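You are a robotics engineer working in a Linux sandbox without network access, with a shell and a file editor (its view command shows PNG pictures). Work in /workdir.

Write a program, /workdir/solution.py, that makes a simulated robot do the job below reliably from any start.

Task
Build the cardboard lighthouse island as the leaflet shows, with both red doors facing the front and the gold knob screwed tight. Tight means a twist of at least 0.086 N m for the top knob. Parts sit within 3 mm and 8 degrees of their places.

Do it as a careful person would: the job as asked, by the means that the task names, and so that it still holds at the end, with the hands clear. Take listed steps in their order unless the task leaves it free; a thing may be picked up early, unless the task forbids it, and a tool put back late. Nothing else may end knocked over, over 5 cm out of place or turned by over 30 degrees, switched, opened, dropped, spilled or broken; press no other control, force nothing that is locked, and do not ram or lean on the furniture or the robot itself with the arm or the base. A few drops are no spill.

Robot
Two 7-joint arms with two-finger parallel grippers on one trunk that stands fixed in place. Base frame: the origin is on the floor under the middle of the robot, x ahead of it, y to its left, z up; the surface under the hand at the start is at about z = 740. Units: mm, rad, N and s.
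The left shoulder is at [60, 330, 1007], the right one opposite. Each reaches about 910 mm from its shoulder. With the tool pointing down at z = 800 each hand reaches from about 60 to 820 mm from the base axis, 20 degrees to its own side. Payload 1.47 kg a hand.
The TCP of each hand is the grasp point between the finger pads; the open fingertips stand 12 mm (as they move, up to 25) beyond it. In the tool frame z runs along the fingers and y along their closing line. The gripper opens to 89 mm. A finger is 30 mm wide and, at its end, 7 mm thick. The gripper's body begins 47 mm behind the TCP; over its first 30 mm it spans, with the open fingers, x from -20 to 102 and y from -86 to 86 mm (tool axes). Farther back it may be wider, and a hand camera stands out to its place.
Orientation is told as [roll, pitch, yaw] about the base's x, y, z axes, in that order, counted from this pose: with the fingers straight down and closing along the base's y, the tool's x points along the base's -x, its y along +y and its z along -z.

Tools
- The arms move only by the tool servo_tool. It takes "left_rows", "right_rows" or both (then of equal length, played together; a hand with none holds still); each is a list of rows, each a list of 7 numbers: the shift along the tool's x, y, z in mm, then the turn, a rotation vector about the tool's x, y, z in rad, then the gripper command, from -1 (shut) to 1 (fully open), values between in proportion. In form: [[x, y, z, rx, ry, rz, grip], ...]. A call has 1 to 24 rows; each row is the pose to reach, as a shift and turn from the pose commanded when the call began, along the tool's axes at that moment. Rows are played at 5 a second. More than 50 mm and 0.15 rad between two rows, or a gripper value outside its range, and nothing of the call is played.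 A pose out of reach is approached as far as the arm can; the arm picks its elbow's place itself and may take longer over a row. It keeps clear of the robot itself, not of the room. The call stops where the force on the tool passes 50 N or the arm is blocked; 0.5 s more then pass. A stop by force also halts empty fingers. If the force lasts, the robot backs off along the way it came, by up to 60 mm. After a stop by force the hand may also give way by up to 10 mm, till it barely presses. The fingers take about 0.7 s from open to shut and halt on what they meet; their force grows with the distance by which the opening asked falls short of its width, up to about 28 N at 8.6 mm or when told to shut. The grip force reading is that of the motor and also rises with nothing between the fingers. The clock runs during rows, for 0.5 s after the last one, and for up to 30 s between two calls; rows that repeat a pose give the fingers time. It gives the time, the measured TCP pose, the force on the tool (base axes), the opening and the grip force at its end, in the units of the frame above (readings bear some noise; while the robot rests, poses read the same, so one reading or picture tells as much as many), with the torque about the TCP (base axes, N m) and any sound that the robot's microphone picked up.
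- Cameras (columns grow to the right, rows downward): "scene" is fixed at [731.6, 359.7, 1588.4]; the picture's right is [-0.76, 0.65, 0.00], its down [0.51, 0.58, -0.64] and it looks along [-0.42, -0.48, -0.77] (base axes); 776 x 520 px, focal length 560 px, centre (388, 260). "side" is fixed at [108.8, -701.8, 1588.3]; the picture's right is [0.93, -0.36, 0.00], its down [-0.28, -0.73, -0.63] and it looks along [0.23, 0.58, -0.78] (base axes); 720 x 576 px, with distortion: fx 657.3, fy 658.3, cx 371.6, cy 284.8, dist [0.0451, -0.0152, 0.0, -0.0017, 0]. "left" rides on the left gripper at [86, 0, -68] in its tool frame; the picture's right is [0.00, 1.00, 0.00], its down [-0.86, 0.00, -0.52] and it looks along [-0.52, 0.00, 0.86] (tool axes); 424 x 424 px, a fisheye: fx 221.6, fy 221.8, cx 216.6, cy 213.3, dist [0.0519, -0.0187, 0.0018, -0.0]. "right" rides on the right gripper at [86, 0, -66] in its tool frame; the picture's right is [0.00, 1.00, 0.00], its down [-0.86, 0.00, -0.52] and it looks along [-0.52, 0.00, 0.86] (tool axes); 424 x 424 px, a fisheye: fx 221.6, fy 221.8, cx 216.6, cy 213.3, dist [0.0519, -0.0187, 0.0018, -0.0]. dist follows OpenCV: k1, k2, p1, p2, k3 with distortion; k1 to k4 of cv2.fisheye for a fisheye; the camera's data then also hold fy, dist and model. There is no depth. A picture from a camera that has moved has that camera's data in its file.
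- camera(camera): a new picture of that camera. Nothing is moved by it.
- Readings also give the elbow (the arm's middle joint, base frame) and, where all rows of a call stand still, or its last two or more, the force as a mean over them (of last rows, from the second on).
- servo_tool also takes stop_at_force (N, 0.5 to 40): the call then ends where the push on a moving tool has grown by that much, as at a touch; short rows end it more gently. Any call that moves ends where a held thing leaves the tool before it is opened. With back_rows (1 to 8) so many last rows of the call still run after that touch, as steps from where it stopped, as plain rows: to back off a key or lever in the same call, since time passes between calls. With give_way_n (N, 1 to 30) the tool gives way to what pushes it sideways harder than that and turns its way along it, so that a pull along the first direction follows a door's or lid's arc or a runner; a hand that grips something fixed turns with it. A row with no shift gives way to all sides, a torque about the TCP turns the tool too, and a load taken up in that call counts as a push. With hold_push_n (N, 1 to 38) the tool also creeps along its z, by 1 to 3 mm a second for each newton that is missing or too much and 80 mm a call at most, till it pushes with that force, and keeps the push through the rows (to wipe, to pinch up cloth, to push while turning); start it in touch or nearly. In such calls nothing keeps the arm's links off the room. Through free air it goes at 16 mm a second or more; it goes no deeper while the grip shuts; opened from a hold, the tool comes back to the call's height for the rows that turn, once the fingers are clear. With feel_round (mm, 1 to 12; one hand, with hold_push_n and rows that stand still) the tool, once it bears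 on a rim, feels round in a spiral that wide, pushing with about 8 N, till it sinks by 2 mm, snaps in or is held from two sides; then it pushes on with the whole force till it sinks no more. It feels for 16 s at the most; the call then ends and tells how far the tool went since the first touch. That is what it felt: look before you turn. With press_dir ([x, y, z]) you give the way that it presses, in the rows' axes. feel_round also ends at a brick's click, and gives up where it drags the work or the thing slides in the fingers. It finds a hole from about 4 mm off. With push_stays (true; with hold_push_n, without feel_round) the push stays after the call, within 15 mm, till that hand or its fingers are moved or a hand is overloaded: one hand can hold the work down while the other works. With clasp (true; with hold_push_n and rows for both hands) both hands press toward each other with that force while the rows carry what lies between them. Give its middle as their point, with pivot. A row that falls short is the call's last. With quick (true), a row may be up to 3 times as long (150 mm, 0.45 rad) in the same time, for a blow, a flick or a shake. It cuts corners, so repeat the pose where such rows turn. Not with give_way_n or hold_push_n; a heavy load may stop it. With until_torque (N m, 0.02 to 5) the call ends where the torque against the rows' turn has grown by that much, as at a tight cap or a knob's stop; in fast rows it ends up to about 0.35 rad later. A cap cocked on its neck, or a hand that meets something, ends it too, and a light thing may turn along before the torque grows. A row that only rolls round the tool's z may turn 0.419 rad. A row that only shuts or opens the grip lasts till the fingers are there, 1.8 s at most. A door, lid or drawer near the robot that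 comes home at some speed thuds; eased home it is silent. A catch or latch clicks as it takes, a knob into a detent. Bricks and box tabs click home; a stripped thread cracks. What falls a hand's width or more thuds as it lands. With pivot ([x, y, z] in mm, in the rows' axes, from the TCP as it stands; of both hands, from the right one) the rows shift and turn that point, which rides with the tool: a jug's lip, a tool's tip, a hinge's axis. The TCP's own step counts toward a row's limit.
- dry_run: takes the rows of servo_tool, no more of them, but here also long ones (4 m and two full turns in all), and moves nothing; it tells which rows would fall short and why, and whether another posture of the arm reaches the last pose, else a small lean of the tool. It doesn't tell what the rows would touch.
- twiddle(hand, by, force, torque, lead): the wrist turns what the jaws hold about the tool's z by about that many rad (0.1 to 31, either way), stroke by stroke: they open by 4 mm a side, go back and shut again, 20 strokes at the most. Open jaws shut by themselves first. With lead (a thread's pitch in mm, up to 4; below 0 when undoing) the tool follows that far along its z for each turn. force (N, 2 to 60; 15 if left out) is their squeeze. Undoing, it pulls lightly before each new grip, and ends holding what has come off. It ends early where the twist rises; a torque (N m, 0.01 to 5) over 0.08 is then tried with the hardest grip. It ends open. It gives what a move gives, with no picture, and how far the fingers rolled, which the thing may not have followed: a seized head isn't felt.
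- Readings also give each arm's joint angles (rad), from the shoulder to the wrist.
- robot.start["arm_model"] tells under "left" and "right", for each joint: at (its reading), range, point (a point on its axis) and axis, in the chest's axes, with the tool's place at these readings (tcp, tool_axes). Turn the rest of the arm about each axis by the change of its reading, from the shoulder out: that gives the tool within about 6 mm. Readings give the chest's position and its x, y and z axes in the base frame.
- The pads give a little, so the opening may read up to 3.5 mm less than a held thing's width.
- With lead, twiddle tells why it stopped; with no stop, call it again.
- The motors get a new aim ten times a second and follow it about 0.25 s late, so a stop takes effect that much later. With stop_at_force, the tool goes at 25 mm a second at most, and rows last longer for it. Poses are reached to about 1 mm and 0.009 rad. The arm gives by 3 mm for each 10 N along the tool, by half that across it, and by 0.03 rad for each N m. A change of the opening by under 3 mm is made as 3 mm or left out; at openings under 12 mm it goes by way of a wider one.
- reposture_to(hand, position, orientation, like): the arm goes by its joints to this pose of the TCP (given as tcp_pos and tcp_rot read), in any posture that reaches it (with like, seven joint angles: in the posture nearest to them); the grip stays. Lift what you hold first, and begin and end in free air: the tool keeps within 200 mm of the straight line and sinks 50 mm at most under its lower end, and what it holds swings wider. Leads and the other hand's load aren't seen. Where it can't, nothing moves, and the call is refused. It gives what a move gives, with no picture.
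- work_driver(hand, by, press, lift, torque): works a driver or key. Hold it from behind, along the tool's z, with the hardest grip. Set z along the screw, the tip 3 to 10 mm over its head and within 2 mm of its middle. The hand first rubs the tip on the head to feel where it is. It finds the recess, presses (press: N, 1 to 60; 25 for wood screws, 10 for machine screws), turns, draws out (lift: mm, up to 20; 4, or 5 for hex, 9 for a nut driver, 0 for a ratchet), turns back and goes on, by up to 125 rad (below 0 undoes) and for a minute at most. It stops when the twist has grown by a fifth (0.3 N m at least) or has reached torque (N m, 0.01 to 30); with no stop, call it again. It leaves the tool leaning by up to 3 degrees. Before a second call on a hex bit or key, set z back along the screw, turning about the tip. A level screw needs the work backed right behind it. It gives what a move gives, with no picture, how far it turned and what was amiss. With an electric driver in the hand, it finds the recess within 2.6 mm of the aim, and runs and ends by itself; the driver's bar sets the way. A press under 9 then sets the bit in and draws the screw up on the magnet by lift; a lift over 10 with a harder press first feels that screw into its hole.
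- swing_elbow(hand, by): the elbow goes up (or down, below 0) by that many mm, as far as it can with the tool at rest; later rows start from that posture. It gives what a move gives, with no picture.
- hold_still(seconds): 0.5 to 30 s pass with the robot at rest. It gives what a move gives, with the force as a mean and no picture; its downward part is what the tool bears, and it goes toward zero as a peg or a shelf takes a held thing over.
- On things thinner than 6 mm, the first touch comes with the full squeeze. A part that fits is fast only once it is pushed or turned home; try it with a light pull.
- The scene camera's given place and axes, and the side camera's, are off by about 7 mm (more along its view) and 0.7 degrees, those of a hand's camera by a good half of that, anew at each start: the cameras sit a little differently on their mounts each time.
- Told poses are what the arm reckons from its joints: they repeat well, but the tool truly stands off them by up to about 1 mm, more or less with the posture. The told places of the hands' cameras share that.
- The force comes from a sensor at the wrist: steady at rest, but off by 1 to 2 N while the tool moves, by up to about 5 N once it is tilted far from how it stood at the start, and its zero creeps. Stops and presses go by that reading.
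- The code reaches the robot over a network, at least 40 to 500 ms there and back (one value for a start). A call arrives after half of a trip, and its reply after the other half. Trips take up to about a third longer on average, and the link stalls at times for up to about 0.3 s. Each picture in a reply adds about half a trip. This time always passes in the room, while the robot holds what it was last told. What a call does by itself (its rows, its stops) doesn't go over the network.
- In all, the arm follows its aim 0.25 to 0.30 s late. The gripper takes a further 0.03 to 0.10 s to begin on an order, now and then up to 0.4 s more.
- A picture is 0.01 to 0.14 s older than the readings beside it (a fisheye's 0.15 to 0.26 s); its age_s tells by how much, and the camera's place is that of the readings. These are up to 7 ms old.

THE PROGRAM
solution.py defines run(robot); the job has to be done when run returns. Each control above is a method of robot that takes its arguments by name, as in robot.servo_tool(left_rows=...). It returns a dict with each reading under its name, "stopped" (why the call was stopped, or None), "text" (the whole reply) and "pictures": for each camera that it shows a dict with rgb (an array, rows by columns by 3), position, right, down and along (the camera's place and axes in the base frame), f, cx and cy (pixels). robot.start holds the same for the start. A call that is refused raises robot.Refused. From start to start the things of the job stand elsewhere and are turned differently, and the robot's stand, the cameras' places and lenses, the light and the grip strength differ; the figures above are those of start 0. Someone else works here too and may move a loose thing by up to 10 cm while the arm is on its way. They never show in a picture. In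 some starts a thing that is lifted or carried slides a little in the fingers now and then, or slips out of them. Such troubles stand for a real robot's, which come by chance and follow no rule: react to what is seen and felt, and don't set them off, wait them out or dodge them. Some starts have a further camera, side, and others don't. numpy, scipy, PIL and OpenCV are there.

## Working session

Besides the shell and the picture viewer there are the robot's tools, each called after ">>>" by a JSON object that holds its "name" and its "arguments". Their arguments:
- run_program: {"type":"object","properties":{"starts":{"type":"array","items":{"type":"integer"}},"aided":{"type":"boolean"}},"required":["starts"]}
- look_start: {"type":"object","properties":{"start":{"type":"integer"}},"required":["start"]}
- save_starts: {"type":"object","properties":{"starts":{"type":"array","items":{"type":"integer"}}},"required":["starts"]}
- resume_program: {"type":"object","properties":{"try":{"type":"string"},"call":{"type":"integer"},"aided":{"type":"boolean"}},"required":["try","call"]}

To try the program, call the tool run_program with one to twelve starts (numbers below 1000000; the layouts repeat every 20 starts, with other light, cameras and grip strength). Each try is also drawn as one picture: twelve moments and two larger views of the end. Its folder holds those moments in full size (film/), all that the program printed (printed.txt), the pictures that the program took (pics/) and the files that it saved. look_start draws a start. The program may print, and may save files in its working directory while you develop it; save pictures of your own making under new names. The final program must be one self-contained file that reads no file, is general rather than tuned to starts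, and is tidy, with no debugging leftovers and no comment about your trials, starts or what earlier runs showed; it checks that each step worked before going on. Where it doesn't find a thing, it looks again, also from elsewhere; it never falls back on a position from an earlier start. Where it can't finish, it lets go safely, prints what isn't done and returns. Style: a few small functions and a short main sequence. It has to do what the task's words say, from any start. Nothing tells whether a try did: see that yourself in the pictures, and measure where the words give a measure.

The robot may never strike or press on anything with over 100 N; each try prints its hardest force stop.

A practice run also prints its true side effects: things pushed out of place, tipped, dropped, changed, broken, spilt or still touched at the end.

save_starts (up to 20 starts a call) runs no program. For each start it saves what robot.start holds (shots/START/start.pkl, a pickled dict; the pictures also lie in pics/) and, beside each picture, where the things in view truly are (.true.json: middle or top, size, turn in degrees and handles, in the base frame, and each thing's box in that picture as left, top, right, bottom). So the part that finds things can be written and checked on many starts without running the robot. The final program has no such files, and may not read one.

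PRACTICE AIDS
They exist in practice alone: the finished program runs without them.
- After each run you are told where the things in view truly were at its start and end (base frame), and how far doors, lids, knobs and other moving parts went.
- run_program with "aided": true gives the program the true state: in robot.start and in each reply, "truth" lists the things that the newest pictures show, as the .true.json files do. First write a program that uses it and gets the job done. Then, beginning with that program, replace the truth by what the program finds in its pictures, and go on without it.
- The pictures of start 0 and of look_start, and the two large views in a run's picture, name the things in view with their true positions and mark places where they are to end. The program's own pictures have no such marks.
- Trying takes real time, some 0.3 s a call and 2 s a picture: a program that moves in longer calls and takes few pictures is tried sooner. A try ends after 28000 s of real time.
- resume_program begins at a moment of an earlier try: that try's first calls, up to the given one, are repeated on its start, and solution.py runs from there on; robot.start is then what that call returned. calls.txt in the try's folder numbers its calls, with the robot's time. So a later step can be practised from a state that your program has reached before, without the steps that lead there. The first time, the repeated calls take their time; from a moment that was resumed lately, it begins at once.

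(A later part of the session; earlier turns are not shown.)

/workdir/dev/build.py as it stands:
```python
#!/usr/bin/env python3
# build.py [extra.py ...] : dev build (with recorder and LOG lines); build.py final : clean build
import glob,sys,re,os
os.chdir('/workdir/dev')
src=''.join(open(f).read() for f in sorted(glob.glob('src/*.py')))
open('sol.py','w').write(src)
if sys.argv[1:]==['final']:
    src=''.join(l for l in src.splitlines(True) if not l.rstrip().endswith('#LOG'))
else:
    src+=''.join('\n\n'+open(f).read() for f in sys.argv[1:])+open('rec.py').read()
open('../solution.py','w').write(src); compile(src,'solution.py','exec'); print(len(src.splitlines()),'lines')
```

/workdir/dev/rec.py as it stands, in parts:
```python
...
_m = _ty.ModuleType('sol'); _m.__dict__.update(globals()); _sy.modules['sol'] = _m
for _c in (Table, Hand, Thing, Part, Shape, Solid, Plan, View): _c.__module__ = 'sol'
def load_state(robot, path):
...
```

```bash
cd /workdir/dev; cat src/70_table.py src/80_job.py
```

```text
# ---------------------------------------------------------------- what is on the table

COLUMN = Shape([disc(150, 700, 1100)])
SEARCHES = (12, sorted({part.colour for part in PARTS.values()}), 0.45), (38, ['green'], 0.45), (38, ['pale'], 0.15)


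def retried(action, tries):
    for number in range(tries - 1):
        try:
            return action(number)
        except Trouble as trouble:
            print(f'Trying again: {trouble}.')
    return action(tries - 1)


class Table:
    """What is known of the base, the built and the loose parts, and the ways of the hands among them.

    site is the board's pose at the beginning; the base may slide away from it, the things round it stay."""

    def __init__(self, robot):
        self.hands = [Hand(robot, 'left'), Hand(robot, 'right')]
        self.steps, self.model = leaflet_steps(), BASE
        self.site, self.board, self.loose, self.views = None, None, [], []

    @property
    def screens(self):
        return [(self.model, self.board), (HOLDER, self.site), (LEAFLET, self.site)]

    def floor(self, points):
        """The height of the table, mat, sea or island under the points."""
        tops = [MAT.solids[0].top(self.site, points)] + [solid.top(self.board, points) for solid in BASE.solids[:2]]
        return np.max(tops, 0).clip(self.site[2, 3] + TABLE)

    def room(self, without=None):
        loose = [(thing.part, thing.pose) for thing in self.loose if thing is not without]
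        columns = [(COLUMN, frame(hand.shoulder * (1, 1, 0))) for hand in self.hands]
        return Room(self.site, [(MAT, self.site)] + self.screens + loose + columns)

    def other(self, hand):
        return self.hands[hand is self.hands[0]]

    def nearer_hand(self, point):
        return min(self.hands, key=lambda hand: norm(hand.shoulder - point))

    def park(self, hand):
        if not hand.is_at(hand.rest):
            clear = hand.within_reach(up(max(self.site[2, 3] + 270 - hand.pose[2, 3], 0)) @ hand.pose)
            if not hand.go(clear, hand.rest):
                hand.reposture(hand.rest)

    def travel(self, hand, goal):
        """Takes a hand and its load over all that is in the way to a goal."""
        self.park(self.other(hand))
        points = hand_points(round(hand.opening), round(max(hand.asked, hand.opening)))
        if hand.load:
            points = np.vstack([points, apply(hand.load.pose, hand.load.part.points)])
        room, poses = self.room(), [hand.pose] + hand.path(hand.pose, goal, 35)
        floor = self.site[2, 3] + 40
        heights = [pose[2, 3] + max(room.rise(hand, pose, points)[-1] + 10, floor - apply(pose, points)[:, 2].min(), 0)
                   for pose in poses]
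        heights = ndimage.maximum_filter1d(heights, 3)
        heights = np.minimum(np.maximum.accumulate(heights), np.maximum.accumulate(heights[::-1])[::-1])
        hand.move(*[hand.within_reach(up(z - pose[2, 3]) @ pose) for pose, z in zip(poses, heights)], goal)

    def look_from(self, hand, tool):
        self.travel(hand, hand.within_reach(tool))
        self.views = self.views[-30:] + [hand.look()]
        return self.views[-1]

    def peek(self, hand, point, yaw, height=60):
        """Looks down at a point from as near as is clear, with the camera on the side that the yaw gives."""
        wound = np.clip(hand.wound(tool_at(point, yaw)), 30 * DEG, 330 * DEG)
        tool = hand.within_reach(hand.upright_at(point + (0, 0, height), wound))
        rise = self.room().rise(hand, tool, hand_points(round(hand.asked)))[-1]
        return self.look_from(hand, up(max(rise + 15, 0)) @ tool)

    def see_board(self, view, near, screens=()):
        """The board's pose as this view shows it, exact near a given point; follows the base if it has slid."""
        for doubt, reaches in (1, (4, 3, 2, 1.5, 1.5)), (6, (16, 12, 8, 6, 4, 3, 2, 1.5, 1.5)):
            sigma = [1.5 * doubt, 1.5 * doubt, 1, 0.003, 0.003, 0.006 * doubt]
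            board, support = fit_pose([view], self.model, self.board, sigma, reaches, screens, frame(near))
            shift = apply(board @ inv(self.board), near) - near
            print(f'      board {support.mean():.2f} n {len(support)}', shift, turn_of(board @ inv(self.board)) * 1000)  #LOG
            if support.mean() > 0.5:
                turn = spin(yaw_of(board @ inv(self.board)))
                self.board = frame(near + shift * (1, 1, 0)) @ turn @ frame(-near) @ self.board
                return up(shift[2]) @ self.board
        raise BaseMoved('the base is no longer where it was')

    def find_base(self):
        """Looks for the base from high up."""
        for x, y in itertools.product((400, 520), (-100, 100, -300, 300)):
            hand = self.nearer_hand(np.array([x, y, 1000]))
            if self.site is not None:
                self.park(hand)
            self.other(hand).move(self.other(hand).rest)
            hand.move(hand.within_reach(hand.upright_at((x, y, 1090), np.pi / 4)))
            view = hand.look()
            board = spot_base(view)
            if board is not None:
                return fit_pose([view], self.model, board, [8, 8, 0, 0, 0, 0.03], (8, 6, 4, 3, 2))[0]
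        raise Trouble('the base is nowhere to be seen')

    def notice(self, views, xs, ys):
        """Brings the loose parts up to date within an area of the site."""
        xs, ys, screens = np.clip(xs, -212, 280), np.clip(ys, -500, 500), self.screens
        wanted, seen, elsewhere = [step.name for step in self.steps], [], []
        for thing in self.loose:
            x, y, _ = apply(inv(self.site), thing.middle)
            near = best_views(views, apply(thing.pose, thing.part.body), screens)
            if near and xs[0] < x < xs[1] and ys[0] < y < ys[1]:
                tilt = 0.02 if thing.part.stem or tilt_of(thing.pose) > 0.1 else 0.003
                again = refit(thing, near, screens, [2, 2, 0.5, tilt, tilt, 0.05], (4, 3, 2, 1.5))
                print(f'      again {thing.name} {thing.match:.2f}>{again.match:.2f}', again.middle - thing.middle)  #LOG
                if again.match > max(0.6 * thing.match, 0.2):
                    seen.append(again)
            else:
                elsewhere.append(thing)
        fits = []
        for height, colours, quorum in SEARCHES[:2 if any(thing.name == 'sail' for thing in seen + elsewhere) else 3]:
            for colour, spot in spots(views, screens, apply(self.site, grid(xs, ys, height, 3)), colours, quorum):
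                if not any(thing.part.colour == colour and thing.covers(spot) for thing in seen + elsewhere):
                    names = {name for name in wanted if PARTS[name].colour == colour and PARTS[name].height > height - 1}
                    fits += identify(views, screens, self.floor, spot, sorted(names))
        for thing in sorted(fits, key=lambda thing: -thing.evidence):
            free = wanted.count(thing.name) > sum(other.name == thing.name for other in seen)
            if thing.match > GOOD_MATCH and free and not any(other.covers(thing.middle, 3) for other in seen):
                seen.append(thing)
                print(f'      new {thing.name} {thing.match:.2f}', thing.middle, round(tilt_of(thing.pose) / DEG))  #LOG
        self.loose = seen + elsewhere

    def begin(self):
        """Finds the board, fits the cameras' mounts to it and lists the loose parts."""
        start = [View(hand.robot.start['pictures'][hand.name], hand.pose, hand.mount, OPEN) for hand in self.hands]
        boards, views = [pose for pose in map(spot_base, start) if pose is not None], {}
        for hand in self.hands:
            hand.go(hand.within_reach(up(max(1080 - hand.pose[2, 3], 0)) @ hand.pose))
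            hand.reposture(hand.rest)
        boards = boards or [self.find_base()]
        for hand in self.hands[::-1]:
            self.other(hand).move(self.other(hand).rest)
            board, views[hand] = retried(lambda n: hand.calibrate(hand.viewpoints(boards[-1], n)), 3)
            boards.append(board)
        board = np.mean(boards[-2:], 0)
        self.site = frame(board[:3, 3] - (0, 0, np.clip(board[2, 3] - MAT_GUESS, -1.5, 1.5)), (0, 0, yaw_of(board)))
        self.board = self.site
        for hand in self.hands:
            hand.mount = fit_mount(views[hand], hand.mount, self.board, 0)[0]
            self.views += views[hand]
        self.notice(self.views, (-300, 300), (-500, 500))

    def look_around(self, point):
        hand = self.nearer_hand(point)
        views = [self.peek(hand, point, hand.yaw_for(point, wound * DEG), 170) for wound in (70, 180, 290)]
        self.notice(views, *np.add.outer(apply(inv(self.site), point)[:2], (-170, 170)))

    def find(self, name, attempt):
        """The best match of a loose part; the hands look over the table if there is none."""
        for hand in [*self.hands, None]:
            known = [thing for thing in self.loose if thing.name == name]
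            if known:
                return max(known, key=lambda thing: thing.match)
            if hand:
                hand.asked = OPEN
                views = [self.look_from(hand, tool) for tool in hand.viewpoints(self.board, attempt + 1)]
                self.notice(views, (-300, 300), sorted((-130 * hand.side, 500 * hand.side)))
        raise Trouble(f'the {name} is nowhere to be seen')

    def confirm(self, thing, views):
        """The thing as close views show it; if it is gone, the surroundings are searched."""
        self.notice(views, *np.add.outer(apply(inv(self.site), thing.middle)[:2], (-90, 90)))
        for other in self.loose:
            if other.name == thing.name and norm(other.middle - thing.middle) < 8:
                return other
        self.look_around(thing.middle)
        raise Trouble(f'the {thing.name} is no longer where it was')


# ---------------------------------------------------------------- taking parts


def face_door(table, thing):
    """The thing with its frame turned to its door, which is looked at from near."""
    hand = table.nearer_hand(thing.middle)
    turn = door_turn(thing, table.views, table.screens) or 0
    for more in 0, np.pi, np.pi / 2, -np.pi / 2:
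        view = table.peek(hand, thing.middle, yaw_of(thing.pose) + turn + more)
        thing = table.confirm(thing, [view])
        door = door_turn(thing, [view], table.screens)
        if door is not None:
            thing.pose = thing.pose @ spin(door)
            return thing
    raise Trouble(f'no door is seen on the {thing.name}')


def choose_plan(table, step, thing, hands):
    """A plan that leads straight to the part's place, or else one that takes it by its stem to pass it on."""
    room = table.room(without=thing)
    plans = [Plan(hand, room, step, thing.pose, table.board @ step.place) for hand in hands]
    if not any(plans) and thing.part.stem:
        plans = [Plan(hand, room, step, thing.pose, by_stem=True) for hand in hands]
    return min(filter(None, plans), default=None,
               key=lambda plan: plan.cost + 0.006 * norm(plan.hand.shoulder - thing.middle))


def grip(table, plan, thing):
    """Closes the fingers on a thing and lifts it a little."""
    hand, closing = plan.hand, plan.take[:3, 1]
    outward = unit((0, 0, 1) - closing[2] * closing)
    clearance = max(apply(thing.pose, thing.part.corners)[:, 2].max() + 33 - plan.take[2, 3], 15)
    hand.asked = plan.width + GAP
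    table.travel(hand, frame(outward * clearance) @ plan.take)
    if not hand.go(plan.take, step=8, stop_at_force=5) and not hand.is_at(plan.take):
        raise Trouble(f'the fingers met something beside the {thing.name}')
    if not hand.close_on(plan.width):
        raise Trouble(f'the fingers did not close on the {thing.name}')
    hand.load, hand.taken_at = Thing(thing.name, inv(hand.pose) @ plan.take @ inv(plan.grasp)), plan.take
    hand.load.pose[1, 3] = inv(plan.grasp)[1, 3]
    table.loose.remove(thing)
    hand.move(frame(outward * 24) @ hand.pose, step=8)
    hand.check_load()


def see_load(hand):
    """Looks at what the hand holds and follows it if it has slid in the fingers; returns the view."""
    view, load = hand.look(), hand.load
    pivot = view.tool @ frame(load.middle)
    still, slid = (fit_pose([view], load.part, view.tool @ load.pose, sigma, reaches, (), pivot) for sigma, reaches in (
        ([1, 1, 0.5, 0.005, 0.01, 0.01], (4, 3, 2, 1.5, 1.5)), ([4, 1, 4, 0.005, 0.12, 0.03], (14, 10, 6, 4, 3, 2, 1.5))))
    pose = slid[0] if slid[1].mean() > still[1].mean() + 0.08 else still[0]
    print(f'      held {still[1].mean():.2f}/{slid[1].mean():.2f}', *[np.r_[apply(inv(view.tool) @ p, load.part.middle) - load.middle, turn_of(inv(view.tool) @ p @ inv(load.pose))[1:] / DEG].round(1) for p in (still[0], slid[0])], hand.opening)  #LOG
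    hand.check_load()
    load.pose = inv(view.tool) @ pose
    return view


def hand_over(table, step, giver):
    """Passes a part that is held by its stem to the other hand, which takes it from its top."""
    taker, name = table.other(giver), step.name
    plan = Plan(taker, table.room(), step, seat=table.board @ step.place)
    if not plan:
        raise Trouble(f'the {taker.name} hand cannot set the {name}')
    offer, grasp = plan_meeting(giver, taker, plan, np.array([330, 0, table.site[2, 3] + 320]))
    table.travel(giver, offer)
    see_load(giver)
    offered = Thing(name, giver.pose @ giver.load.pose)
    taker.asked = plan.width + GAP + 6
    taker.move(offered.pose @ grasp @ up(-60))
    view = taker.look()
    offered = refit(offered, [view], [(Shape(fingers(round(giver.width))), giver.pose)], [1.5, 1.5, 1.5, 0.02, 0.02, 0.02],
                    (5, 4, 3, 2, 1.5))
    print(f'      offered {offered.match:.2f}', offered.middle - apply(giver.pose, giver.load.middle), [round(norm(split_lean(t)[1]) / DEG) for t in (offer, taker.pose)], round(giver.wound(offer) / DEG), round(taker.wound(taker.pose) / DEG))  #LOG
    taken = taker.go(offered.pose @ grasp, step=8, stop_at_force=4) and taker.close_on(plan.width)
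    if taken:
        taker.load, taker.taken_at = Thing(name, inv(grasp)), taker.upright_at(giver.taken_at[:3, 3], np.pi)
    leaving = giver if taken else taker
    leaving.let_go()
    leaving.move(leaving.pose @ up(-70), step=15)
    table.park(leaving)
    if not taken:
        raise Trouble(f'the {name} could not be passed on')


def take(table, step, attempt):
    """Finds a step's part and gets it into a hand that can set it."""
    thing = table.find(step.name, attempt)
    if thing.part.door:
        thing = face_door(table, thing)
    plan = choose_plan(table, step, thing, table.hands)
    hand = plan.hand if plan else table.nearer_hand(thing.middle)
    yaw = split_lean(plan.take)[0] if plan else 0
    yaws = [yaw + np.pi / 2 * np.sign(np.pi - hand.wound(tool_at(thing.middle, yaw))) * hand.side] * bool(thing.part.stem)
    hand.asked = min(plan.width + GAP, OPEN) if plan and not thing.part.stem else OPEN
    thing = table.confirm(thing, [table.peek(hand, thing.middle, yaw) for yaw in yaws + [yaw]])
    plan = choose_plan(table, step, thing, [hand])
    if not plan:
        raise Trouble(f'no grasp reaches the {step.name}')
    print(f'   plan {hand.name} cost {plan.cost:.1f} match {thing.match:.2f} lean', round(norm(split_lean(plan.take)[1]) / DEG), 'wound', round(hand.wound(plan.take) / DEG), inv(plan.grasp)[:3, 3].round(), thing.middle.round(1), 'tilt', round(tilt_of(thing.pose) / DEG))  #LOG
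    grip(table, plan, thing)
    if plan.by_stem:
        hand_over(table, step, hand)


# ---------------------------------------------------------------- setting parts

NEAR_MISSES = np.vstack([np.zeros(3), ring(1.3, 0, count=5), ring(2.6, 0, count=9)])


def line_up(table, step, hand):
    """Carries the load over its place and looks at both; returns the tool's pose with the load seated."""
    for _ in range(3):
        seats, held = alike(step.name, table.board @ step.place), hand.load.pose
        tool = best_pose(hand, table.room(), seats @ inv(held), hand.width, *seat_limits(step))[1]
        if tool is None:
            raise Trouble(f'the {step.name} cannot be set as it is held')
        place = inv(table.board) @ tool @ held
        table.travel(hand, up(step.stroke + 20) @ tool)
        view = see_load(hand)
        board = table.see_board(view, apply(tool @ held, (0, 0, step.stroke)), [(hand.load.part, view.tool @ hand.load.pose)])
        seated = board @ place @ inv(hand.load.pose)
        if norm((seated - tool)[:3, 3]) < 5 and norm(turn_of(seated @ inv(tool))) < 4 * DEG:
            return seated
    raise Trouble(f'the {step.name} keeps sliding in the fingers')


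def push_on(table, step, hand, seated):
    """Lowers the load onto its peg or into its hole as far as the hand has room, trying round about if it catches."""
    points = hand_points(round(hand.width), round(hand.width + GAP))
    lowest, height = max(table.room().rise(hand, seated, points)[1], -1), step.stroke
    for miss in NEAR_MISSES:
        aim = frame(miss) @ seated
        hand.move(up(height + 4) @ aim, step=8)
        for _ in range(2):
            if not hand.go(up(lowest) @ aim, step=8, stop_at_force=7):
                hand.press_down(7)
            hand.check_load()
            before, height = height, hand.pose[2, 3] - seated[2, 3]
            print(f'      push left {height:.1f} lowest {lowest:.1f} of {step.stroke}', (hand.pose - seated)[:2, 3], hand.reply[hand.name + '_ft_force'])  #LOG
            if height < lowest + 4 or height > min(step.caught, before - 2):
                break
        if height < step.caught:
            return
        hand.move(up(3) @ hand.pose)
    raise Trouble(f"the {step.name} doesn't go on")


def is_seated(table, step, hand):
    """Whether the part sits at its place, as seen from where the hand is or from other sides."""
    part = PARTS[step.name]
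    for more in None, 90, -90:
        seat = table.board @ step.place
        yaw = split_lean(hand.pose)[0]
        view = hand.look() if more is None else table.peek(hand, apply(seat, (0, 0, part.height)), yaw + more * DEG)
        seat = table.see_board(view, seat[:3, 3], [(part, seat)]) @ step.place @ up(5 * (step.name == 'gold knob'))
        seen = refit(Thing(step.name, seat), [view], table.screens, [0.7, 0.7, 3, 0.02, 0.02, 0.05], (6, 4, 3, 2, 1.5))
        miss = inv(seat) @ seen.pose
        print(f'      seated {seen.match:.2f}', miss[:3, 3], turn_of(miss) / DEG, part.door and door_turn(seen, [view], []))  #LOG
        if seen.match > 0.25 and norm(miss[:3, 3]) < 4.5:
            return True
    return False


def tighten(table, step, attempt):
    """Screws the knob down with the fingers, centring them anew every two turns."""
    knob, rolled = PARTS[step.name], 0
    hand = table.nearer_hand(apply(table.board, step.place[:3, 3]))
    hand.width, hand.asked = 24.5, 24.5 + GAP
    view = table.peek(hand, apply(table.board @ step.place, (0, 0, 15)), hand.yaw_for(table.board[:3, 3], np.pi))
    for _ in range(7):
        seat = table.see_board(view, apply(table.board, step.place[:3, 3])) @ step.place
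        hand.go(tool_at(apply(seat, (0, 0, 34)), split_lean(hand.pose)[0]), step=8, stop_at_force=6)
        hand.reply = hand.robot.twiddle(hand=hand.name, by=12, torque=0.13, lead=1)
        stopped, rolled = hand.reply['stopped'], rolled + hand.reply['fingers rolled']
        hand.let_go()
        view = hand.look()
        seen = refit(Thing(step.name, seat @ up(2)), [view], [], [0.7, 0.7, 3, 0.01, 0.01, 0], (6, 4, 3, 2, 1.5))
        gap = (seen.pose - seat)[2, 3]
        print(f'      twiddle {rolled:.1f} gap {gap:.1f} match {seen.match:.2f}', stopped, (hand.pose - seat)[:3, 3])  #LOG
        if stopped and 'torque asked' in stopped and (gap < 3 or rolled > 30):
            return hand.rise(50)
        if stopped:
            raise Trouble(f'the knob stopped early ({stopped})')
    raise Trouble("the knob doesn't get tight")


# ---------------------------------------------------------------- the job


def set_down(table, hand):
    """Puts the load back where it was taken."""
    table.travel(hand, up(45) @ hand.taken_at)
    hand.go(up(-30) @ hand.taken_at, step=8, stop_at_force=3)
    table.loose.append(Thing(hand.load.name, hand.pose @ hand.load.pose, 0.5))
    hand.let_go()
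    hand.rise(50)


def recover(table, trouble, keep_load):
    """Gets the hands free and into the clear after a trouble."""
    for hand in table.hands:
        if hand.load and not hand.holds:
            hand.load = None
        if hand.holds and not hand.load:
            hand.set_fingers(hand.opening + GAP)
        table.park(hand)
        if hand.load and not keep_load:
            set_down(table, hand)
    if isinstance(trouble, BaseMoved):
        table.board = table.find_base()


def build(table, step):
    """Does one step of the leaflet, trying again as long as that makes sense."""
    print('==', step.name, table.hands[0].robot.n, round(max(h.reply['time_s'] for h in table.hands)))  #LOG
    released, hand = False, None
    for attempt in range(7):
        try:
            if not released:
                loaded = any(hand.load for hand in table.hands)
                if not loaded:
                    take(table, step, attempt)
                hand = next(hand for hand in table.hands if hand.load)
                push_on(table, step, hand, line_up(table, step, hand))
                hand.let_go()
                released = True
                hand.rise(50)
            released = is_seated(table, step, hand)
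            if not released:
                raise Trouble(f'the {step.name} is not at its place')
            if step.name == 'gold knob':
                tighten(table, step, attempt)
            table.model = table.model.joined(PARTS[step.name], step.place)
            return
        except Trouble as trouble:
            print(f'Trying again: {trouble}.')
            recover(table, trouble, keep_load=False)
    raise Trouble(f'the {step.name} could not be set')


def run(robot):
    table = Table(robot)
    try:
        table.begin()
        finish(table)
    except Trouble as trouble:
        print(f'Stopping: {trouble}. Not done:', ', '.join(step.name for step in table.steps))


def finish(table):
    while table.steps:
        save_state(table, len(table.steps))  #LOG
        build(table, table.steps[0])
        table.steps.pop(0)
    for hand in table.hands:
        table.park(hand)
    print('The lighthouse island is built.')
```

```bash
cd /workdir/dev; sed -i 's/for _c in (Table, Hand, Thing, Part, Shape, Solid, Plan, View)/for _c in (Table, Hand, Thing, Part, Shape, Solid, Plan, View, Step)/' rec.py; python3 build.py; ls ../runs | tail -8; for d in ../runs/019*; do echo $d; grep -c new $d/log.txt; grep board $d/log.txt | head -2; done; cat ed.py dv.py show.py say.py
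```

```text
1435 lines
017_start0
018_start0
019_start0
019_start10
019_start11
019_start12
019_start3
019_start5
../runs/019_start0
20
right board [ 415.   -104.09  749.61] [0.   0.   0.17] mount [ 92.95  -2.06 -76.8 ] 0.7838261353899005
left board [ 414.33 -104.72  747.6 ] [ 0.    0.   -2.86] mount [ 84.24  -3.45 -69.39] 0.7614716652118824
../runs/019_start10
20
right board [ 414.27 -104.57  748.99] [0.   0.   2.75] mount [ 84.8   -1.28 -58.87] 0.8428533868212481
left board [ 414.22 -105.    748.47] [ 0.    0.   -1.55] mount [ 84.19  -1.47 -68.68] 0.7834566228410146
../runs/019_start11
20
right board [465.06  45.66 748.07] [0.  0.  1.4] mount [ 77.58   0.26 -61.74] 0.709966490107584
left board [465.16  45.34 748.  ] [ 0.    0.   -2.14] mount [ 88.24  -1.73 -70.78] 0.806143351775696
../runs/019_start12
20
right board [ 515.32 -155.21  749.19] [0.   0.   0.45] mount [ 90.99   2.16 -76.65] 0.8537680166343299
left board [ 516.43 -154.14  748.85] [0.   0.   2.74] mount [ 85.99   5.14 -76.24] 0.8432874956053619
../runs/019_start3
20
right board [465.2  -55.41 749.01] [0.   0.   0.49] mount [ 90.13  -3.74 -71.41] 0.8243099256711449
left board [465.58 -54.16 748.08] [0.   0.   0.61] mount [ 88.51  -0.55 -68.85] 0.8067438083646605
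../runs/019_start5
20
right board [ 415.41 -105.41  748.55] [0.   0.   1.77] mount [ 91.26  -0.92 -75.43] 0.800299963294023
left board [ 415.96 -103.94  747.95] [0.   0.   1.75] mount [ 83.29   3.53 -60.59] 0.7794108100330273
def sub(p,a,b):
    p='/workdir/dev/src/'+p; s=open(p).read(); assert s.count(a)==1,(p,a,s.count(a)); open(p,'w').write(s.replace(a,b))
def cut(p,a,b,new):
    p='/workdir/dev/src/'+p; s=open(p).read(); i=s.index(a); j=s.index(b,i) if b else len(s); open(p,'w').write(s[:i]+new+s[j:])
# dev helpers
import sys,pickle,json,glob,time; sys.path.insert(0,'/workdir/dev')
from sol import *
np.set_printoptions(precision=2,suppress=True,linewidth=190)
def truth(s):
    out={}
    for f in glob.glob(f'/workdir/shots/{s%20}/pics/*.true.json'):
        for t in json.load(open(f))['things']: out[(t['name'],tuple(t['centre']))]=t
    return list(out.values())
SURV={0:'010',10:'010',12:'010',1:'011',3:'011',4:'011',11:'012',14:'012',19:'012'}
def survey(s):
    import os
    c=f'/tmp/surv{s}.pkl'
    if not os.path.exists(c):
        d=pickle.load(open(f'/workdir/runs/{SURV[s]}_start{s}/survey.pkl','rb')); o=[]
        for n,(board,l) in d.items():
            mount=l[0][2]
            if SURV[s]=='010': mount=up(board[2,3]-749)@mount; board=up(749-board[2,3])@board
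            views=[View(p,t,mount,OPEN) for p,t,_ in l]
            pl=lambda x:[inv(v.tool@mount@frame(x[:3],x[3:6]))@board@frame(x[6:9],x[9:]) for v in views]
            x,sup=fit([(v,BASE,()) for v in views],pl,[3,3,3,.01,.01,.01,3,3,.1 if SURV[s]=='010' else 3,.001,.001,.02],(4,3,2,1.5,1.5))
            mount=mount@frame(x[:3],x[3:6]); board=board@frame(x[6:9],x[9:]); print(s,n,board[:3,3],turn_of(board)*1000,round(sup.mean(),2))
            o+=[(p,t,mount) for p,t,_ in l]
        pickle.dump((board,o),open(c,'wb'))
    board,o=pickle.load(open(c,'rb'))
    return board,[View(p,t,m,OPEN) for p,t,m in o]
def records(run):
    f=open(f'/workdir/runs/{run}/rec.pkl','rb'); o=[]
    while True:
        try: o.append(pickle.load(f))
        except EOFError: return o
def overlay(view,items,z=3,centre=None,size=120):
    im=cv2.resize(view.rgb.clip(0,255).astype(np.uint8)[:,:,::-1],None,fx=z,fy=z,interpolation=cv2.INTER_CUBIC)
    for sh,T in items:
        pts,_=sh.outline(apply(inv(T),view.camera[:3,3]),max(1.2,norm(T[:3,3]-view.camera[:3,3])/90))
        for u in (view.pixels(apply(T,pts))+.5)*z-.5: cv2.circle(im,tuple(np.round(u).astype(int)),1 if z>3 else 0,(255,0,255),-1)
    if centre is not None:
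        c=np.clip(view.pixels(np.array([centre]))[0].astype(int),size//2,424-size//2)*z; h=size*z//2; im=im[c[1]-h:c[1]+h,c[0]-h:c[0]+h]
    return im
def sheet(f,ims,n):
    ims=list(ims)
    while len(ims)%n: ims.append(ims[0]*0)
    cv2.imwrite(f,np.vstack([np.hstack(ims[i:i+n]) for i in range(0,len(ims),n)]))
def state(path):
    n,t,more=pickle.load(open('/workdir/runs/'+path,'rb'))
    for x in t.loose+[m for m in more if isinstance(m,Thing)]: x.part=PARTS[x.name]
    return (t,*more)
def run_views(run,table,off=0):
    """(call, hand, View) of each picture of a run"""
    R=[r for r in records(run) if not isinstance(r[2],str)]; op={'left':OPEN,'right':OPEN}; out=[]
    for i,(k,kw,rep) in enumerate(R):
        if k=='camera':
            if kw['camera'] not in op: continue
            h=table.hands[kw['camera']=='right']; p=rep['pictures'][h.name]
            out.append((i+off,h.name,View(p,camera_frame(p)@inv(h.told_mount),h.mount,op[h.name])))
        elif 'left_grip_width' in rep: op={n:rep[n+'_grip_width'] for n in op}
    return out
import sys; sys.path.insert(0,'/workdir/dev')
from dv import *
R=[r for r in records(sys.argv[1]) if not isinstance(r[2],str)]; off=int(sys.argv[4]) if len(sys.argv)>4 else 0
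for i in range(int(sys.argv[2]),min(int(sys.argv[3])+1,len(R)+off)):
    k,kw,rep=R[i-off]
    if k=='camera': print(i,'camera',kw['camera']); continue
    h=kw.get('hand') or ('left' if 'left_rows' in kw else 'right')
    o={a:(np.round(b,2).tolist() if not isinstance(b,str) else b) for a,b in kw.items() if 'rows' not in a and a!='hand'}
    rows=kw.get(h+'_rows')
    print(i,k[:5],h,(len(rows),np.round(rows[-1],2).tolist()) if rows else '',o or '','\n    t',rep['time_s'],rep[h+'_tcp_pos'],rep[h+'_tcp_rot'],'F',rep[h+'_ft_force'],'T',rep[h+'_torque'],'w',rep[h+'_grip_width'],rep[h+'_gripper_force'])
    for l in rep['text'].splitlines():
        if not l.startswith(('left_','right_','time_s','chest')) and l.strip(): print('    >',l[:330])
def say(h, tag):
    r = h.reply; n = h.name
    print(tag, r['time_s'], r[n + '_tcp_pos'], r[n + '_tcp_rot'], 'F', r[n + '_ft_force'], 'T', r[n + '_torque'], 'w', h.opening, [l[:300] for l in r['text'].splitlines() if l.strip() and not l.startswith(('left_', 'right_', 'time_s', 'chest')) and 'joints allow' not in l])
```

>>> {"name": "run_program", "arguments": {"starts": [3]}}

```text
start 3: the program ran to its end; ended at 1043 s after 401 calls; force stops 0; side effects: none; picture: runs/020_start3/film.png
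truly, at the start (base frame, mm): tower foot middle [405.0, 140.0, 759.0], turned -20.0 degrees; large white drum middle [468.0, 255.0, 757.0], turned -95.0 degrees; large red drum middle [283.0, -238.0, 757.0], turned -137.0 degrees; middle white drum middle [476.0, -268.0, 757.0], turned 163.0 degrees; middle red drum middle [320.0, 162.0, 757.0], turned -15.0 degrees; small white drum middle [305.0, 91.0, 757.0], turned 78.0 degrees; small red drum middle [370.0, -414.0, 757.0], turned -139.0 degrees; gallery disc middle [552.0, 278.0, 755.0], turned -76.0 degrees; lantern drum middle [400.0, -333.0, 759.0], turned -86.0 degrees; tower roof middle [490.0, 135.0, 757.0], turned -90.0 degrees; cottage middle [399.0, -224.0, 761.0], turned 114.0 degrees; cottage roof middle [661.0, -400.0, 757.0], turned -22.0 degrees; chimney pot middle [588.0, 220.0, 757.0], turned 116.0 degrees; chimney pot middle [348.0, -179.0, 757.0], turned 165.0 degrees; fir tree middle [481.0, -201.0, 765.0], turned -29.0 degrees; fir tree middle [465.0, -418.0, 768.0], turned 17.0 degrees
truly, at the end (base frame, mm): tower foot middle [496.0, 9.0, 791.0], turned -89.0 degrees; large white drum middle [496.0, 9.0, 809.0], turned -107.0 degrees; large red drum middle [496.0, 9.0, 825.0], turned -100.0 degrees; middle white drum middle [496.0, 9.0, 841.0], turned -150.0 degrees; middle red drum middle [496.0, 9.0, 857.0], turned -29.0 degrees; small white drum middle [496.0, 9.0, 873.0], turned 70.0 degrees; small red drum middle [496.0, 9.0, 889.0], turned -32.0 degrees; gallery disc middle [496.0, 9.0, 903.0], turned -103.0 degrees; lantern drum middle [496.0, 9.0, 919.0], turned -30.0 degrees; tower roof middle [495.0, 9.0, 937.0], turned -94.0 degrees; cottage middle [519.0, -89.0,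 793.0], turned -89.0 degrees; cottage roof middle [661.0, -400.0, 757.0], turned -22.0 degrees; chimney pot middle [588.0, 220.0, 757.0], turned 116.0 degrees; chimney pot middle [348.0, -179.0, 757.0], turned 165.0 degrees; fir tree middle [481.0, -201.0, 765.0], turned -29.0 degrees; fir tree middle [465.0, -418.0, 768.0], turned 17.0 degrees
Trying again: the tower foot is no longer where it was.
Trying again: the tower foot is no longer where it was.
Trying again: the tower foot is no longer where it was.
Trying again: the tower foot is no longer where it was.
Trying again: the tower foot is no longer where it was.
Trying again: the buoy is no longer where it was.
Trying again: the sail is no longer where it was.
Trying again: the sail is no longer where it was.
Trying again: no grasp reaches the sail.
Trying again: no grasp reaches the sail.
Trying again: no grasp reaches the sail.
Trying again: no grasp reaches the sail.
Trying again: no grasp reaches the sail.
Stopping: the sail could not be set. Not done: sail, cottage roof, fir tree, fir tree, chimney pot, chimney pot
```

View /workdir/runs/020_start3/film.png

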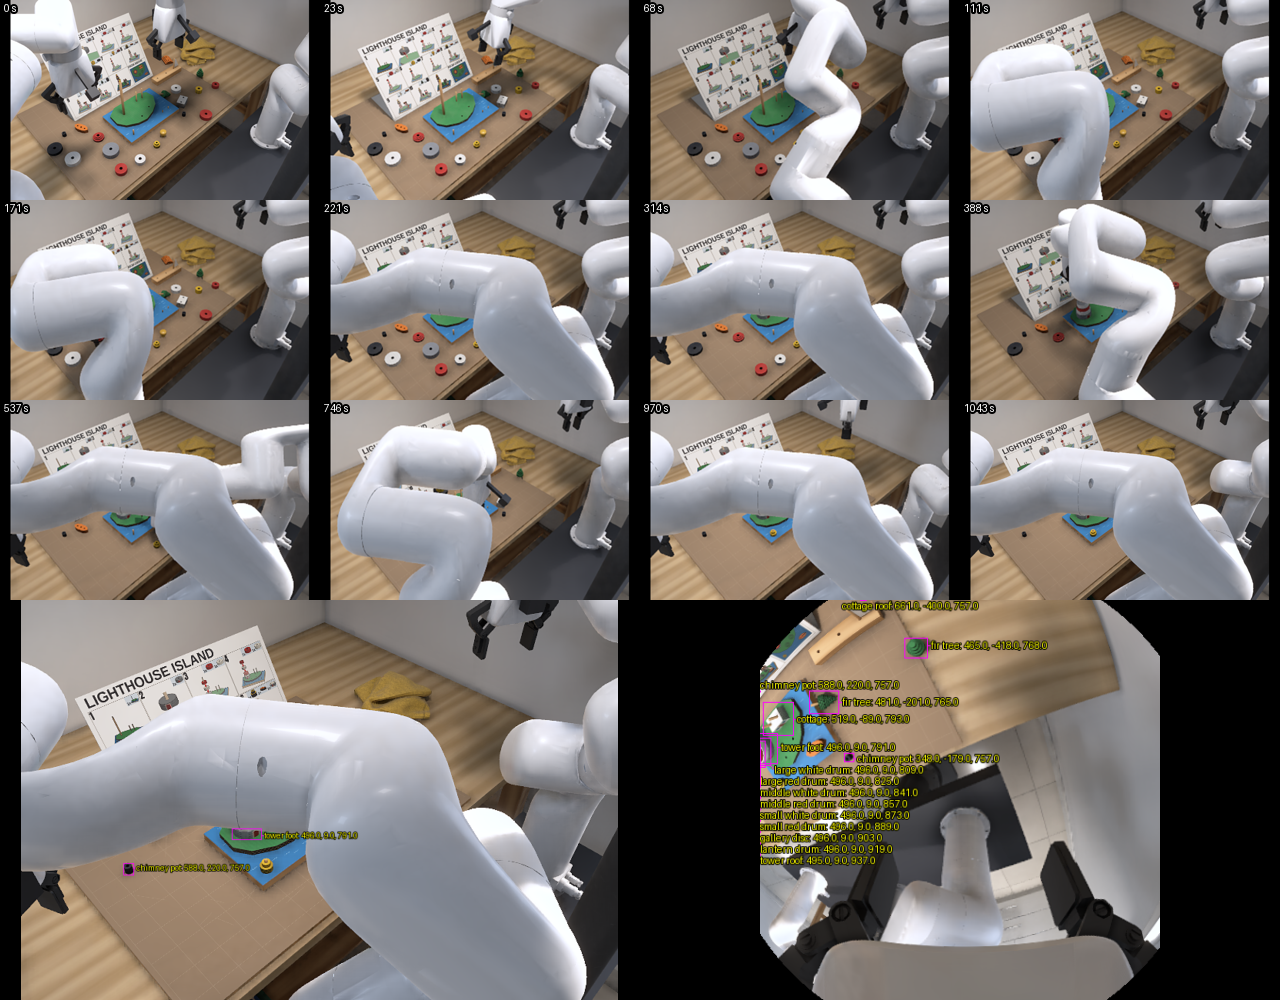

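```bash
cd /workdir/runs/020_start3; cat log.txt | cut -c1-200 | head -150; cat states.txt | tr '\n' ';'
```

```text
right board [465.2  -55.62 748.26] [ 0.    0.   -0.15] mount [ 89.88  -3.43 -70.79] 0.8058781039327494
left board [465.54 -54.   748.25] [0.   0.   0.41] mount [ 88.36  -0.3  -68.95] 0.8188457663351852
      new tower foot 0.76 [405.23 140.89 759.49] 0
      new cottage roof 0.55 [ 661.01 -400.55  756.82] 0
      new fir tree 0.58 [ 464.75 -419.07  770.7 ] 0
      new large white drum 0.71 [468.52 255.91 758.13] 0
      new boat 0.73 [568.6  158.48 756.87] 0
      new middle white drum 0.74 [ 475.77 -268.02  757.26] 0
      new gallery disc 0.71 [552.53 279.18 755.14] 0
      new middle red drum 0.77 [320.42 163.17 757.56] 0
      new cottage 0.60 [ 399.16 -223.89  761.53] 0
      new tower roof 0.50 [490.73 135.7  756.32] 0
      new small red drum 0.76 [ 369.49 -414.28  756.6 ] 0
      new large red drum 0.66 [ 282.95 -238.47  758.01] 0
      new small white drum 0.66 [305.57  92.27 756.96] 0
      new lantern drum 0.71 [ 399.74 -333.15  758.97] 0
      new fir tree 0.52 [ 479.44 -204.83  764.03] 115
      new sail 0.52 [ 574.08 -373.62  799.59] 2
      new buoy 0.55 [313.63   6.08 760.44] 0
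      new chimney pot 0.51 [588.58 220.52 757.09] 0
      new chimney pot 0.50 [ 348.46 -179.25  757.29] 0
      new gold knob 0.46 [331.72 -44.16 761.73] 0
== tower foot 40 80
      again tower foot 0.76>0.77 [0.06 0.94 0.6 ]
      again middle red drum 0.77>0.87 [-0.51  1.19 -0.24]
      again tower roof 0.50>0.71 [0.54 1.35 0.09]
      again tower foot 0.77>0.45 [-0.76 -1.06 -0.12]
      again middle red drum 0.87>0.83 [-1.42 -0.99 -0.61]
      again tower roof 0.71>0.66 [-1.71 -1.43  0.44]
      again middle red drum 0.83>0.78 [ 1.87 -0.04  1.16]
      again tower roof 0.66>0.55 [0.65 0.46 0.74]
      again large white drum 0.71>0.76 [-0.12 -0.17  0.77]
      again boat 0.73>0.75 [-0.52  0.5   1.71]
      again gallery disc 0.71>0.68 [0.28 0.34 0.47]
      again small white drum 0.66>0.77 [-0.31  0.14  1.  ]
      again buoy 0.55>0.71 [-0.39  0.4   0.58]
      new tower foot 0.72 [405.33 141.19 760.37] 0
      new middle white drum 0.70 [252.39 -13.26 756.92] 45
Trying again: the tower foot is no longer where it was.
      again middle red drum 0.78>0.88 [-0.73  1.01 -0.5 ]
      again tower roof 0.55>0.71 [ 0.05  0.72 -0.44]
      again tower foot 0.72>0.76 [-0.36  0.73 -0.3 ]
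      again middle red drum 0.88>0.84 [-1.28 -0.58 -0.62]
      again tower roof 0.71>0.67 [-0.75 -0.83 -0.25]
      again tower foot 0.76>0.45 [-0.38 -0.86  0.1 ]
      again middle red drum 0.84>0.77 [ 1.91 -0.6   0.87]
      again tower roof 0.67>0.55 [0.79 0.07 0.62]
      again large white drum 0.76>0.76 [-0.01 -0.11 -0.01]
      again boat 0.75>0.77 [-0.12 -0.13  0.49]
      again gallery disc 0.68>0.71 [-0.17 -0.69  0.65]
      again small white drum 0.77>0.77 [-0.   -0.13  0.02]
      again buoy 0.71>0.71 [-0.01 -0.17  0.11]
      new tower foot 0.73 [405.38 141.08 760.17] 0
Trying again: the tower foot is no longer where it was.
      again middle red drum 0.77>0.88 [-0.47  1.22 -0.28]
      again tower foot 0.73>0.77 [-0.15  0.74  0.1 ]
      again middle red drum 0.88>0.84 [-1.57 -0.93 -0.59]
      again tower foot 0.77>0.45 [-0.85 -1.03 -0.16]
      again tower roof 0.55>0.67 [-0.99 -0.43 -0.54]
      again middle red drum 0.84>0.79 [ 2.13 -0.36  1.21]
      again tower roof 0.67>0.52 [0.62 0.23 1.01]
      again large white drum 0.76>0.77 [-0.21 -0.13  0.15]
      again boat 0.77>0.76 [-0.37 -0.08 -0.09]
      again gallery disc 0.71>0.68 [-0.4  -0.23  0.22]
      again small white drum 0.77>0.80 [ 0.08 -0.09  0.22]
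      again buoy 0.71>0.69 [ 0.02 -0.01  0.23]
      new tower foot 0.71 [405.29 140.96 760.49] 0
Trying again: the tower foot is no longer where it was.
      again middle red drum 0.79>0.88 [-0.35  0.92 -0.46]
      again tower roof 0.52>0.72 [ 0.59  0.55 -0.43]
      again tower foot 0.71>0.78 [ 0.14  0.59 -0.27]
      again middle red drum 0.88>0.83 [-1.56 -0.52 -0.53]
      again tower roof 0.72>0.67 [-0.97 -0.71 -0.49]
      again tower foot 0.78>0.46 [-0.87 -0.73  0.01]
      again middle red drum 0.83>0.77 [ 1.89 -0.32  0.8 ]
      again tower roof 0.67>0.55 [0.6  0.34 0.51]
      again large white drum 0.77>0.76 [ 0.18  0.31 -0.19]
      again boat 0.76>0.77 [0.27 0.21 0.14]
      again gallery disc 0.68>0.70 [ 0.32  0.31 -0.1 ]
      again small white drum 0.80>0.78 [-0.06  0.06 -0.01]
      again buoy 0.69>0.71 [-0.01  0.16  0.09]
      new tower foot 0.70 [405.26 141.06 760.28] 0
Trying again: the tower foot is no longer where it was.
      again middle red drum 0.77>0.88 [-0.51  1.24 -0.45]
      again tower roof 0.55>0.72 [ 0.44  0.74 -0.27]
      again tower foot 0.70>0.76 [ 0.01  0.8  -0.12]
      again middle red drum 0.88>0.84 [-1.31 -0.75 -0.6 ]
      again tower roof 0.72>0.67 [-1.12 -0.93 -0.52]
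      again tower foot 0.76>0.45 [-0.77 -0.85 -0.26]
      again middle red drum 0.84>0.80 [ 1.84 -0.44  1.18]
      again tower roof 0.67>0.55 [0.72 0.2  0.91]
      again large white drum 0.76>0.75 [ 0.11 -0.03  0.2 ]
      again boat 0.77>0.77 [ 0.08 -0.01  0.15]
      again gallery disc 0.70>0.68 [-0.08 -0.08  0.34]
      again small white drum 0.78>0.80 [0.08 0.16 0.22]
      again buoy 0.71>0.72 [0.03 0.   0.08]
      new tower foot 0.72 [405.38 141.15 760.41] 0
Trying again: the tower foot is no longer where it was.
      again middle red drum 0.80>0.87 [-0.47  1.07 -0.63]
      again tower foot 0.72>0.77 [-0.1   0.58 -0.34]
      again middle red drum 0.87>0.83 [-1.67 -0.68 -0.62]
      again tower foot 0.77>0.47 [-0.79 -0.76 -0.05]
      again tower roof 0.55>0.70 [-0.77 -0.16 -0.73]
   plan left cost 2.6 match 0.47 lean 0 wound 189 [ 0.  0. 29.] [404.5 141.  760. ] tilt 0
      grip 58 58.0 18.3 [0.1, -0.3, 0.0]
      held 0.74/0.75 [-0.3  0.4  0.  -0.2  0.1] [-0.3  0.4  0.1 -0.3  0.9] 58.0
      board 0.91 n 758 [-0.85  1.04  0.54] [-0.59 -6.35 -1.58]
      push left 106.0 lowest 106.4 of 175 [-0.22 -0.29] [0.3, 0.3, -0.5]
      board 0.89 n 767 [ 1.27 -0.42  0.93] [ 0.09 -4.92 -2.6 ]
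      seated 0.75 [0.13 0.36 0.38] [ 0.71 -0.01 -0.15] None
== large white drum 110 283
      again large white drum 0.75>0.75 [-1.2   0.27 -0.58]
      again gallery disc 0.68>0.71 [-1.47  0.18 -0.8 ]
   plan left cost 2.2 match 0.75 lean 0 wound 176 [ 0.  0. 26.] [467.3 256.  758.5] tilt 0
      grip 53 52.5 18.4 [0.1, -0.1, -0.3]
      held 0.75/0.75 [-0.7  0.4 -0.1 -0.2 -0. ] [-0.7  0.4 -0.  -0.3 -0.3] 52.5
      board 0.83 n 981 [-0.8   0.07  0.63] [-0.22 -4.81  2.8 ]
      push left 88.8 lowest 89.4 of 155.0 [ 0.11 -0.07] [0.0, -0.5, -0.2]
      board 0.80 n 983 [ 0.42 -0.2   0.4 ] [ 0.62 -6.22 -1.04]
      seated 0.80 [ 0.17 -0.36  1.94] [ 0.36 -0.72  0.34] None
== large red drum 123 308
      again large red drum 0.66>0.81 [ 0.59  0.18 -0.11]
      again chimney pot 0.50>0.74 [-0.06 -0.12 -0.04]
   plan right cost 2.4 match 0.81 lean 15 wound 182 [ 2.  0. 28.] [ 283.5 -238.3  757.9] tilt 0
      grip 49 48.4 16.4 [0.5, -0.6, 0.2]
      held 0.80/0.81 [-0.   1.  -0.4 -0.3 -0.3] [ 0.   0.9 -0.4 -0.3 -1.4] 48.4
      board 0.82 n 1043 [ 0.78 -1.39  1.7 ] [ 1.73 -0.93  0.88]
      push left 69.1 lowest 68.7 of 139.0 [-0.27  0.17] [0.3, -0.2, 0.2]
      board 0.82 n 995 [0.12 0.18 1.43] [ 2.12 -0.35  1.  ]
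      seated 0.69 [ 0.32 -0.11  0.19] [-0.08  0.24  0.02] None
== middle white drum 137 338
      again middle white drum 0.74>0.81 [ 0.97 -0.8   1.49]
      again cottage 0.60>0.69 [ 1.05 -0.74  1.4 ]
      again lantern drum 0.71>0.78 [-0.52 -2.    0.26]
      again fir tree 0.52>0.64 [ 0.72 -0.43  0.57]
   plan right cost 1.5 match 0.81 lean 0 wound 131 [ 0.  0. 28.] [ 476.7 -268.8  758.8] tilt 0
      grip 45 43.7 16.7 [0.6, -0.3, 0.2]
      held 0.77/0.77 [-0.3  1.   0.   0.1 -0. ] [-0.3  1.   0.1  0.1  0. ] 43.7
      board 0.74 n 933 [0.13 0.43 1.13] [-2.47  1.06  0.32]
      push left 54.8 lowest 54.8 of 123.0 [-0.51 -0.41] [0.3, 0.0, -0.1]
      board 0.73 n 997 [ 0.02 -0.08  1.24] [-1.67  1.96  0.02]
      seated 0.74 [-0.63  0.4   1.83] [ 0.32 -0.22  0.49] None
== middle red drum 150 362
      again middle red drum 0.83>0.77 [ 1.14 -0.01  0.8 ]
      again small white drum 0.80>0.81 [-0.53 -0.3   0.12]
      new sail 0.34 [256.46 206.83 751.02] 83
   plan left cost 1.2 match 0.77 lean 0 wound 168 [ 0.  0. 28.] [319.3 163.6 757.5] tilt 0
      grip 41 40.8 18.5 [-0.2, 0.0, -0.5]
      held 0.81/0.81 [-0.5  0.4 -0.2  0.2  0. ] [-0.4  0.4 -0.2  0.3 -0. ] 40.8
      board 0.81 n 1007 [-1.74  1.63 -0.3 ] [ 0.51 -4.79 -0.12]
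20 40;19 110;18 123;17 137;16 150;15 164;14 177;13 191;12 205;11 219;10 234;9 272;8 294;7 310;6 327;
```

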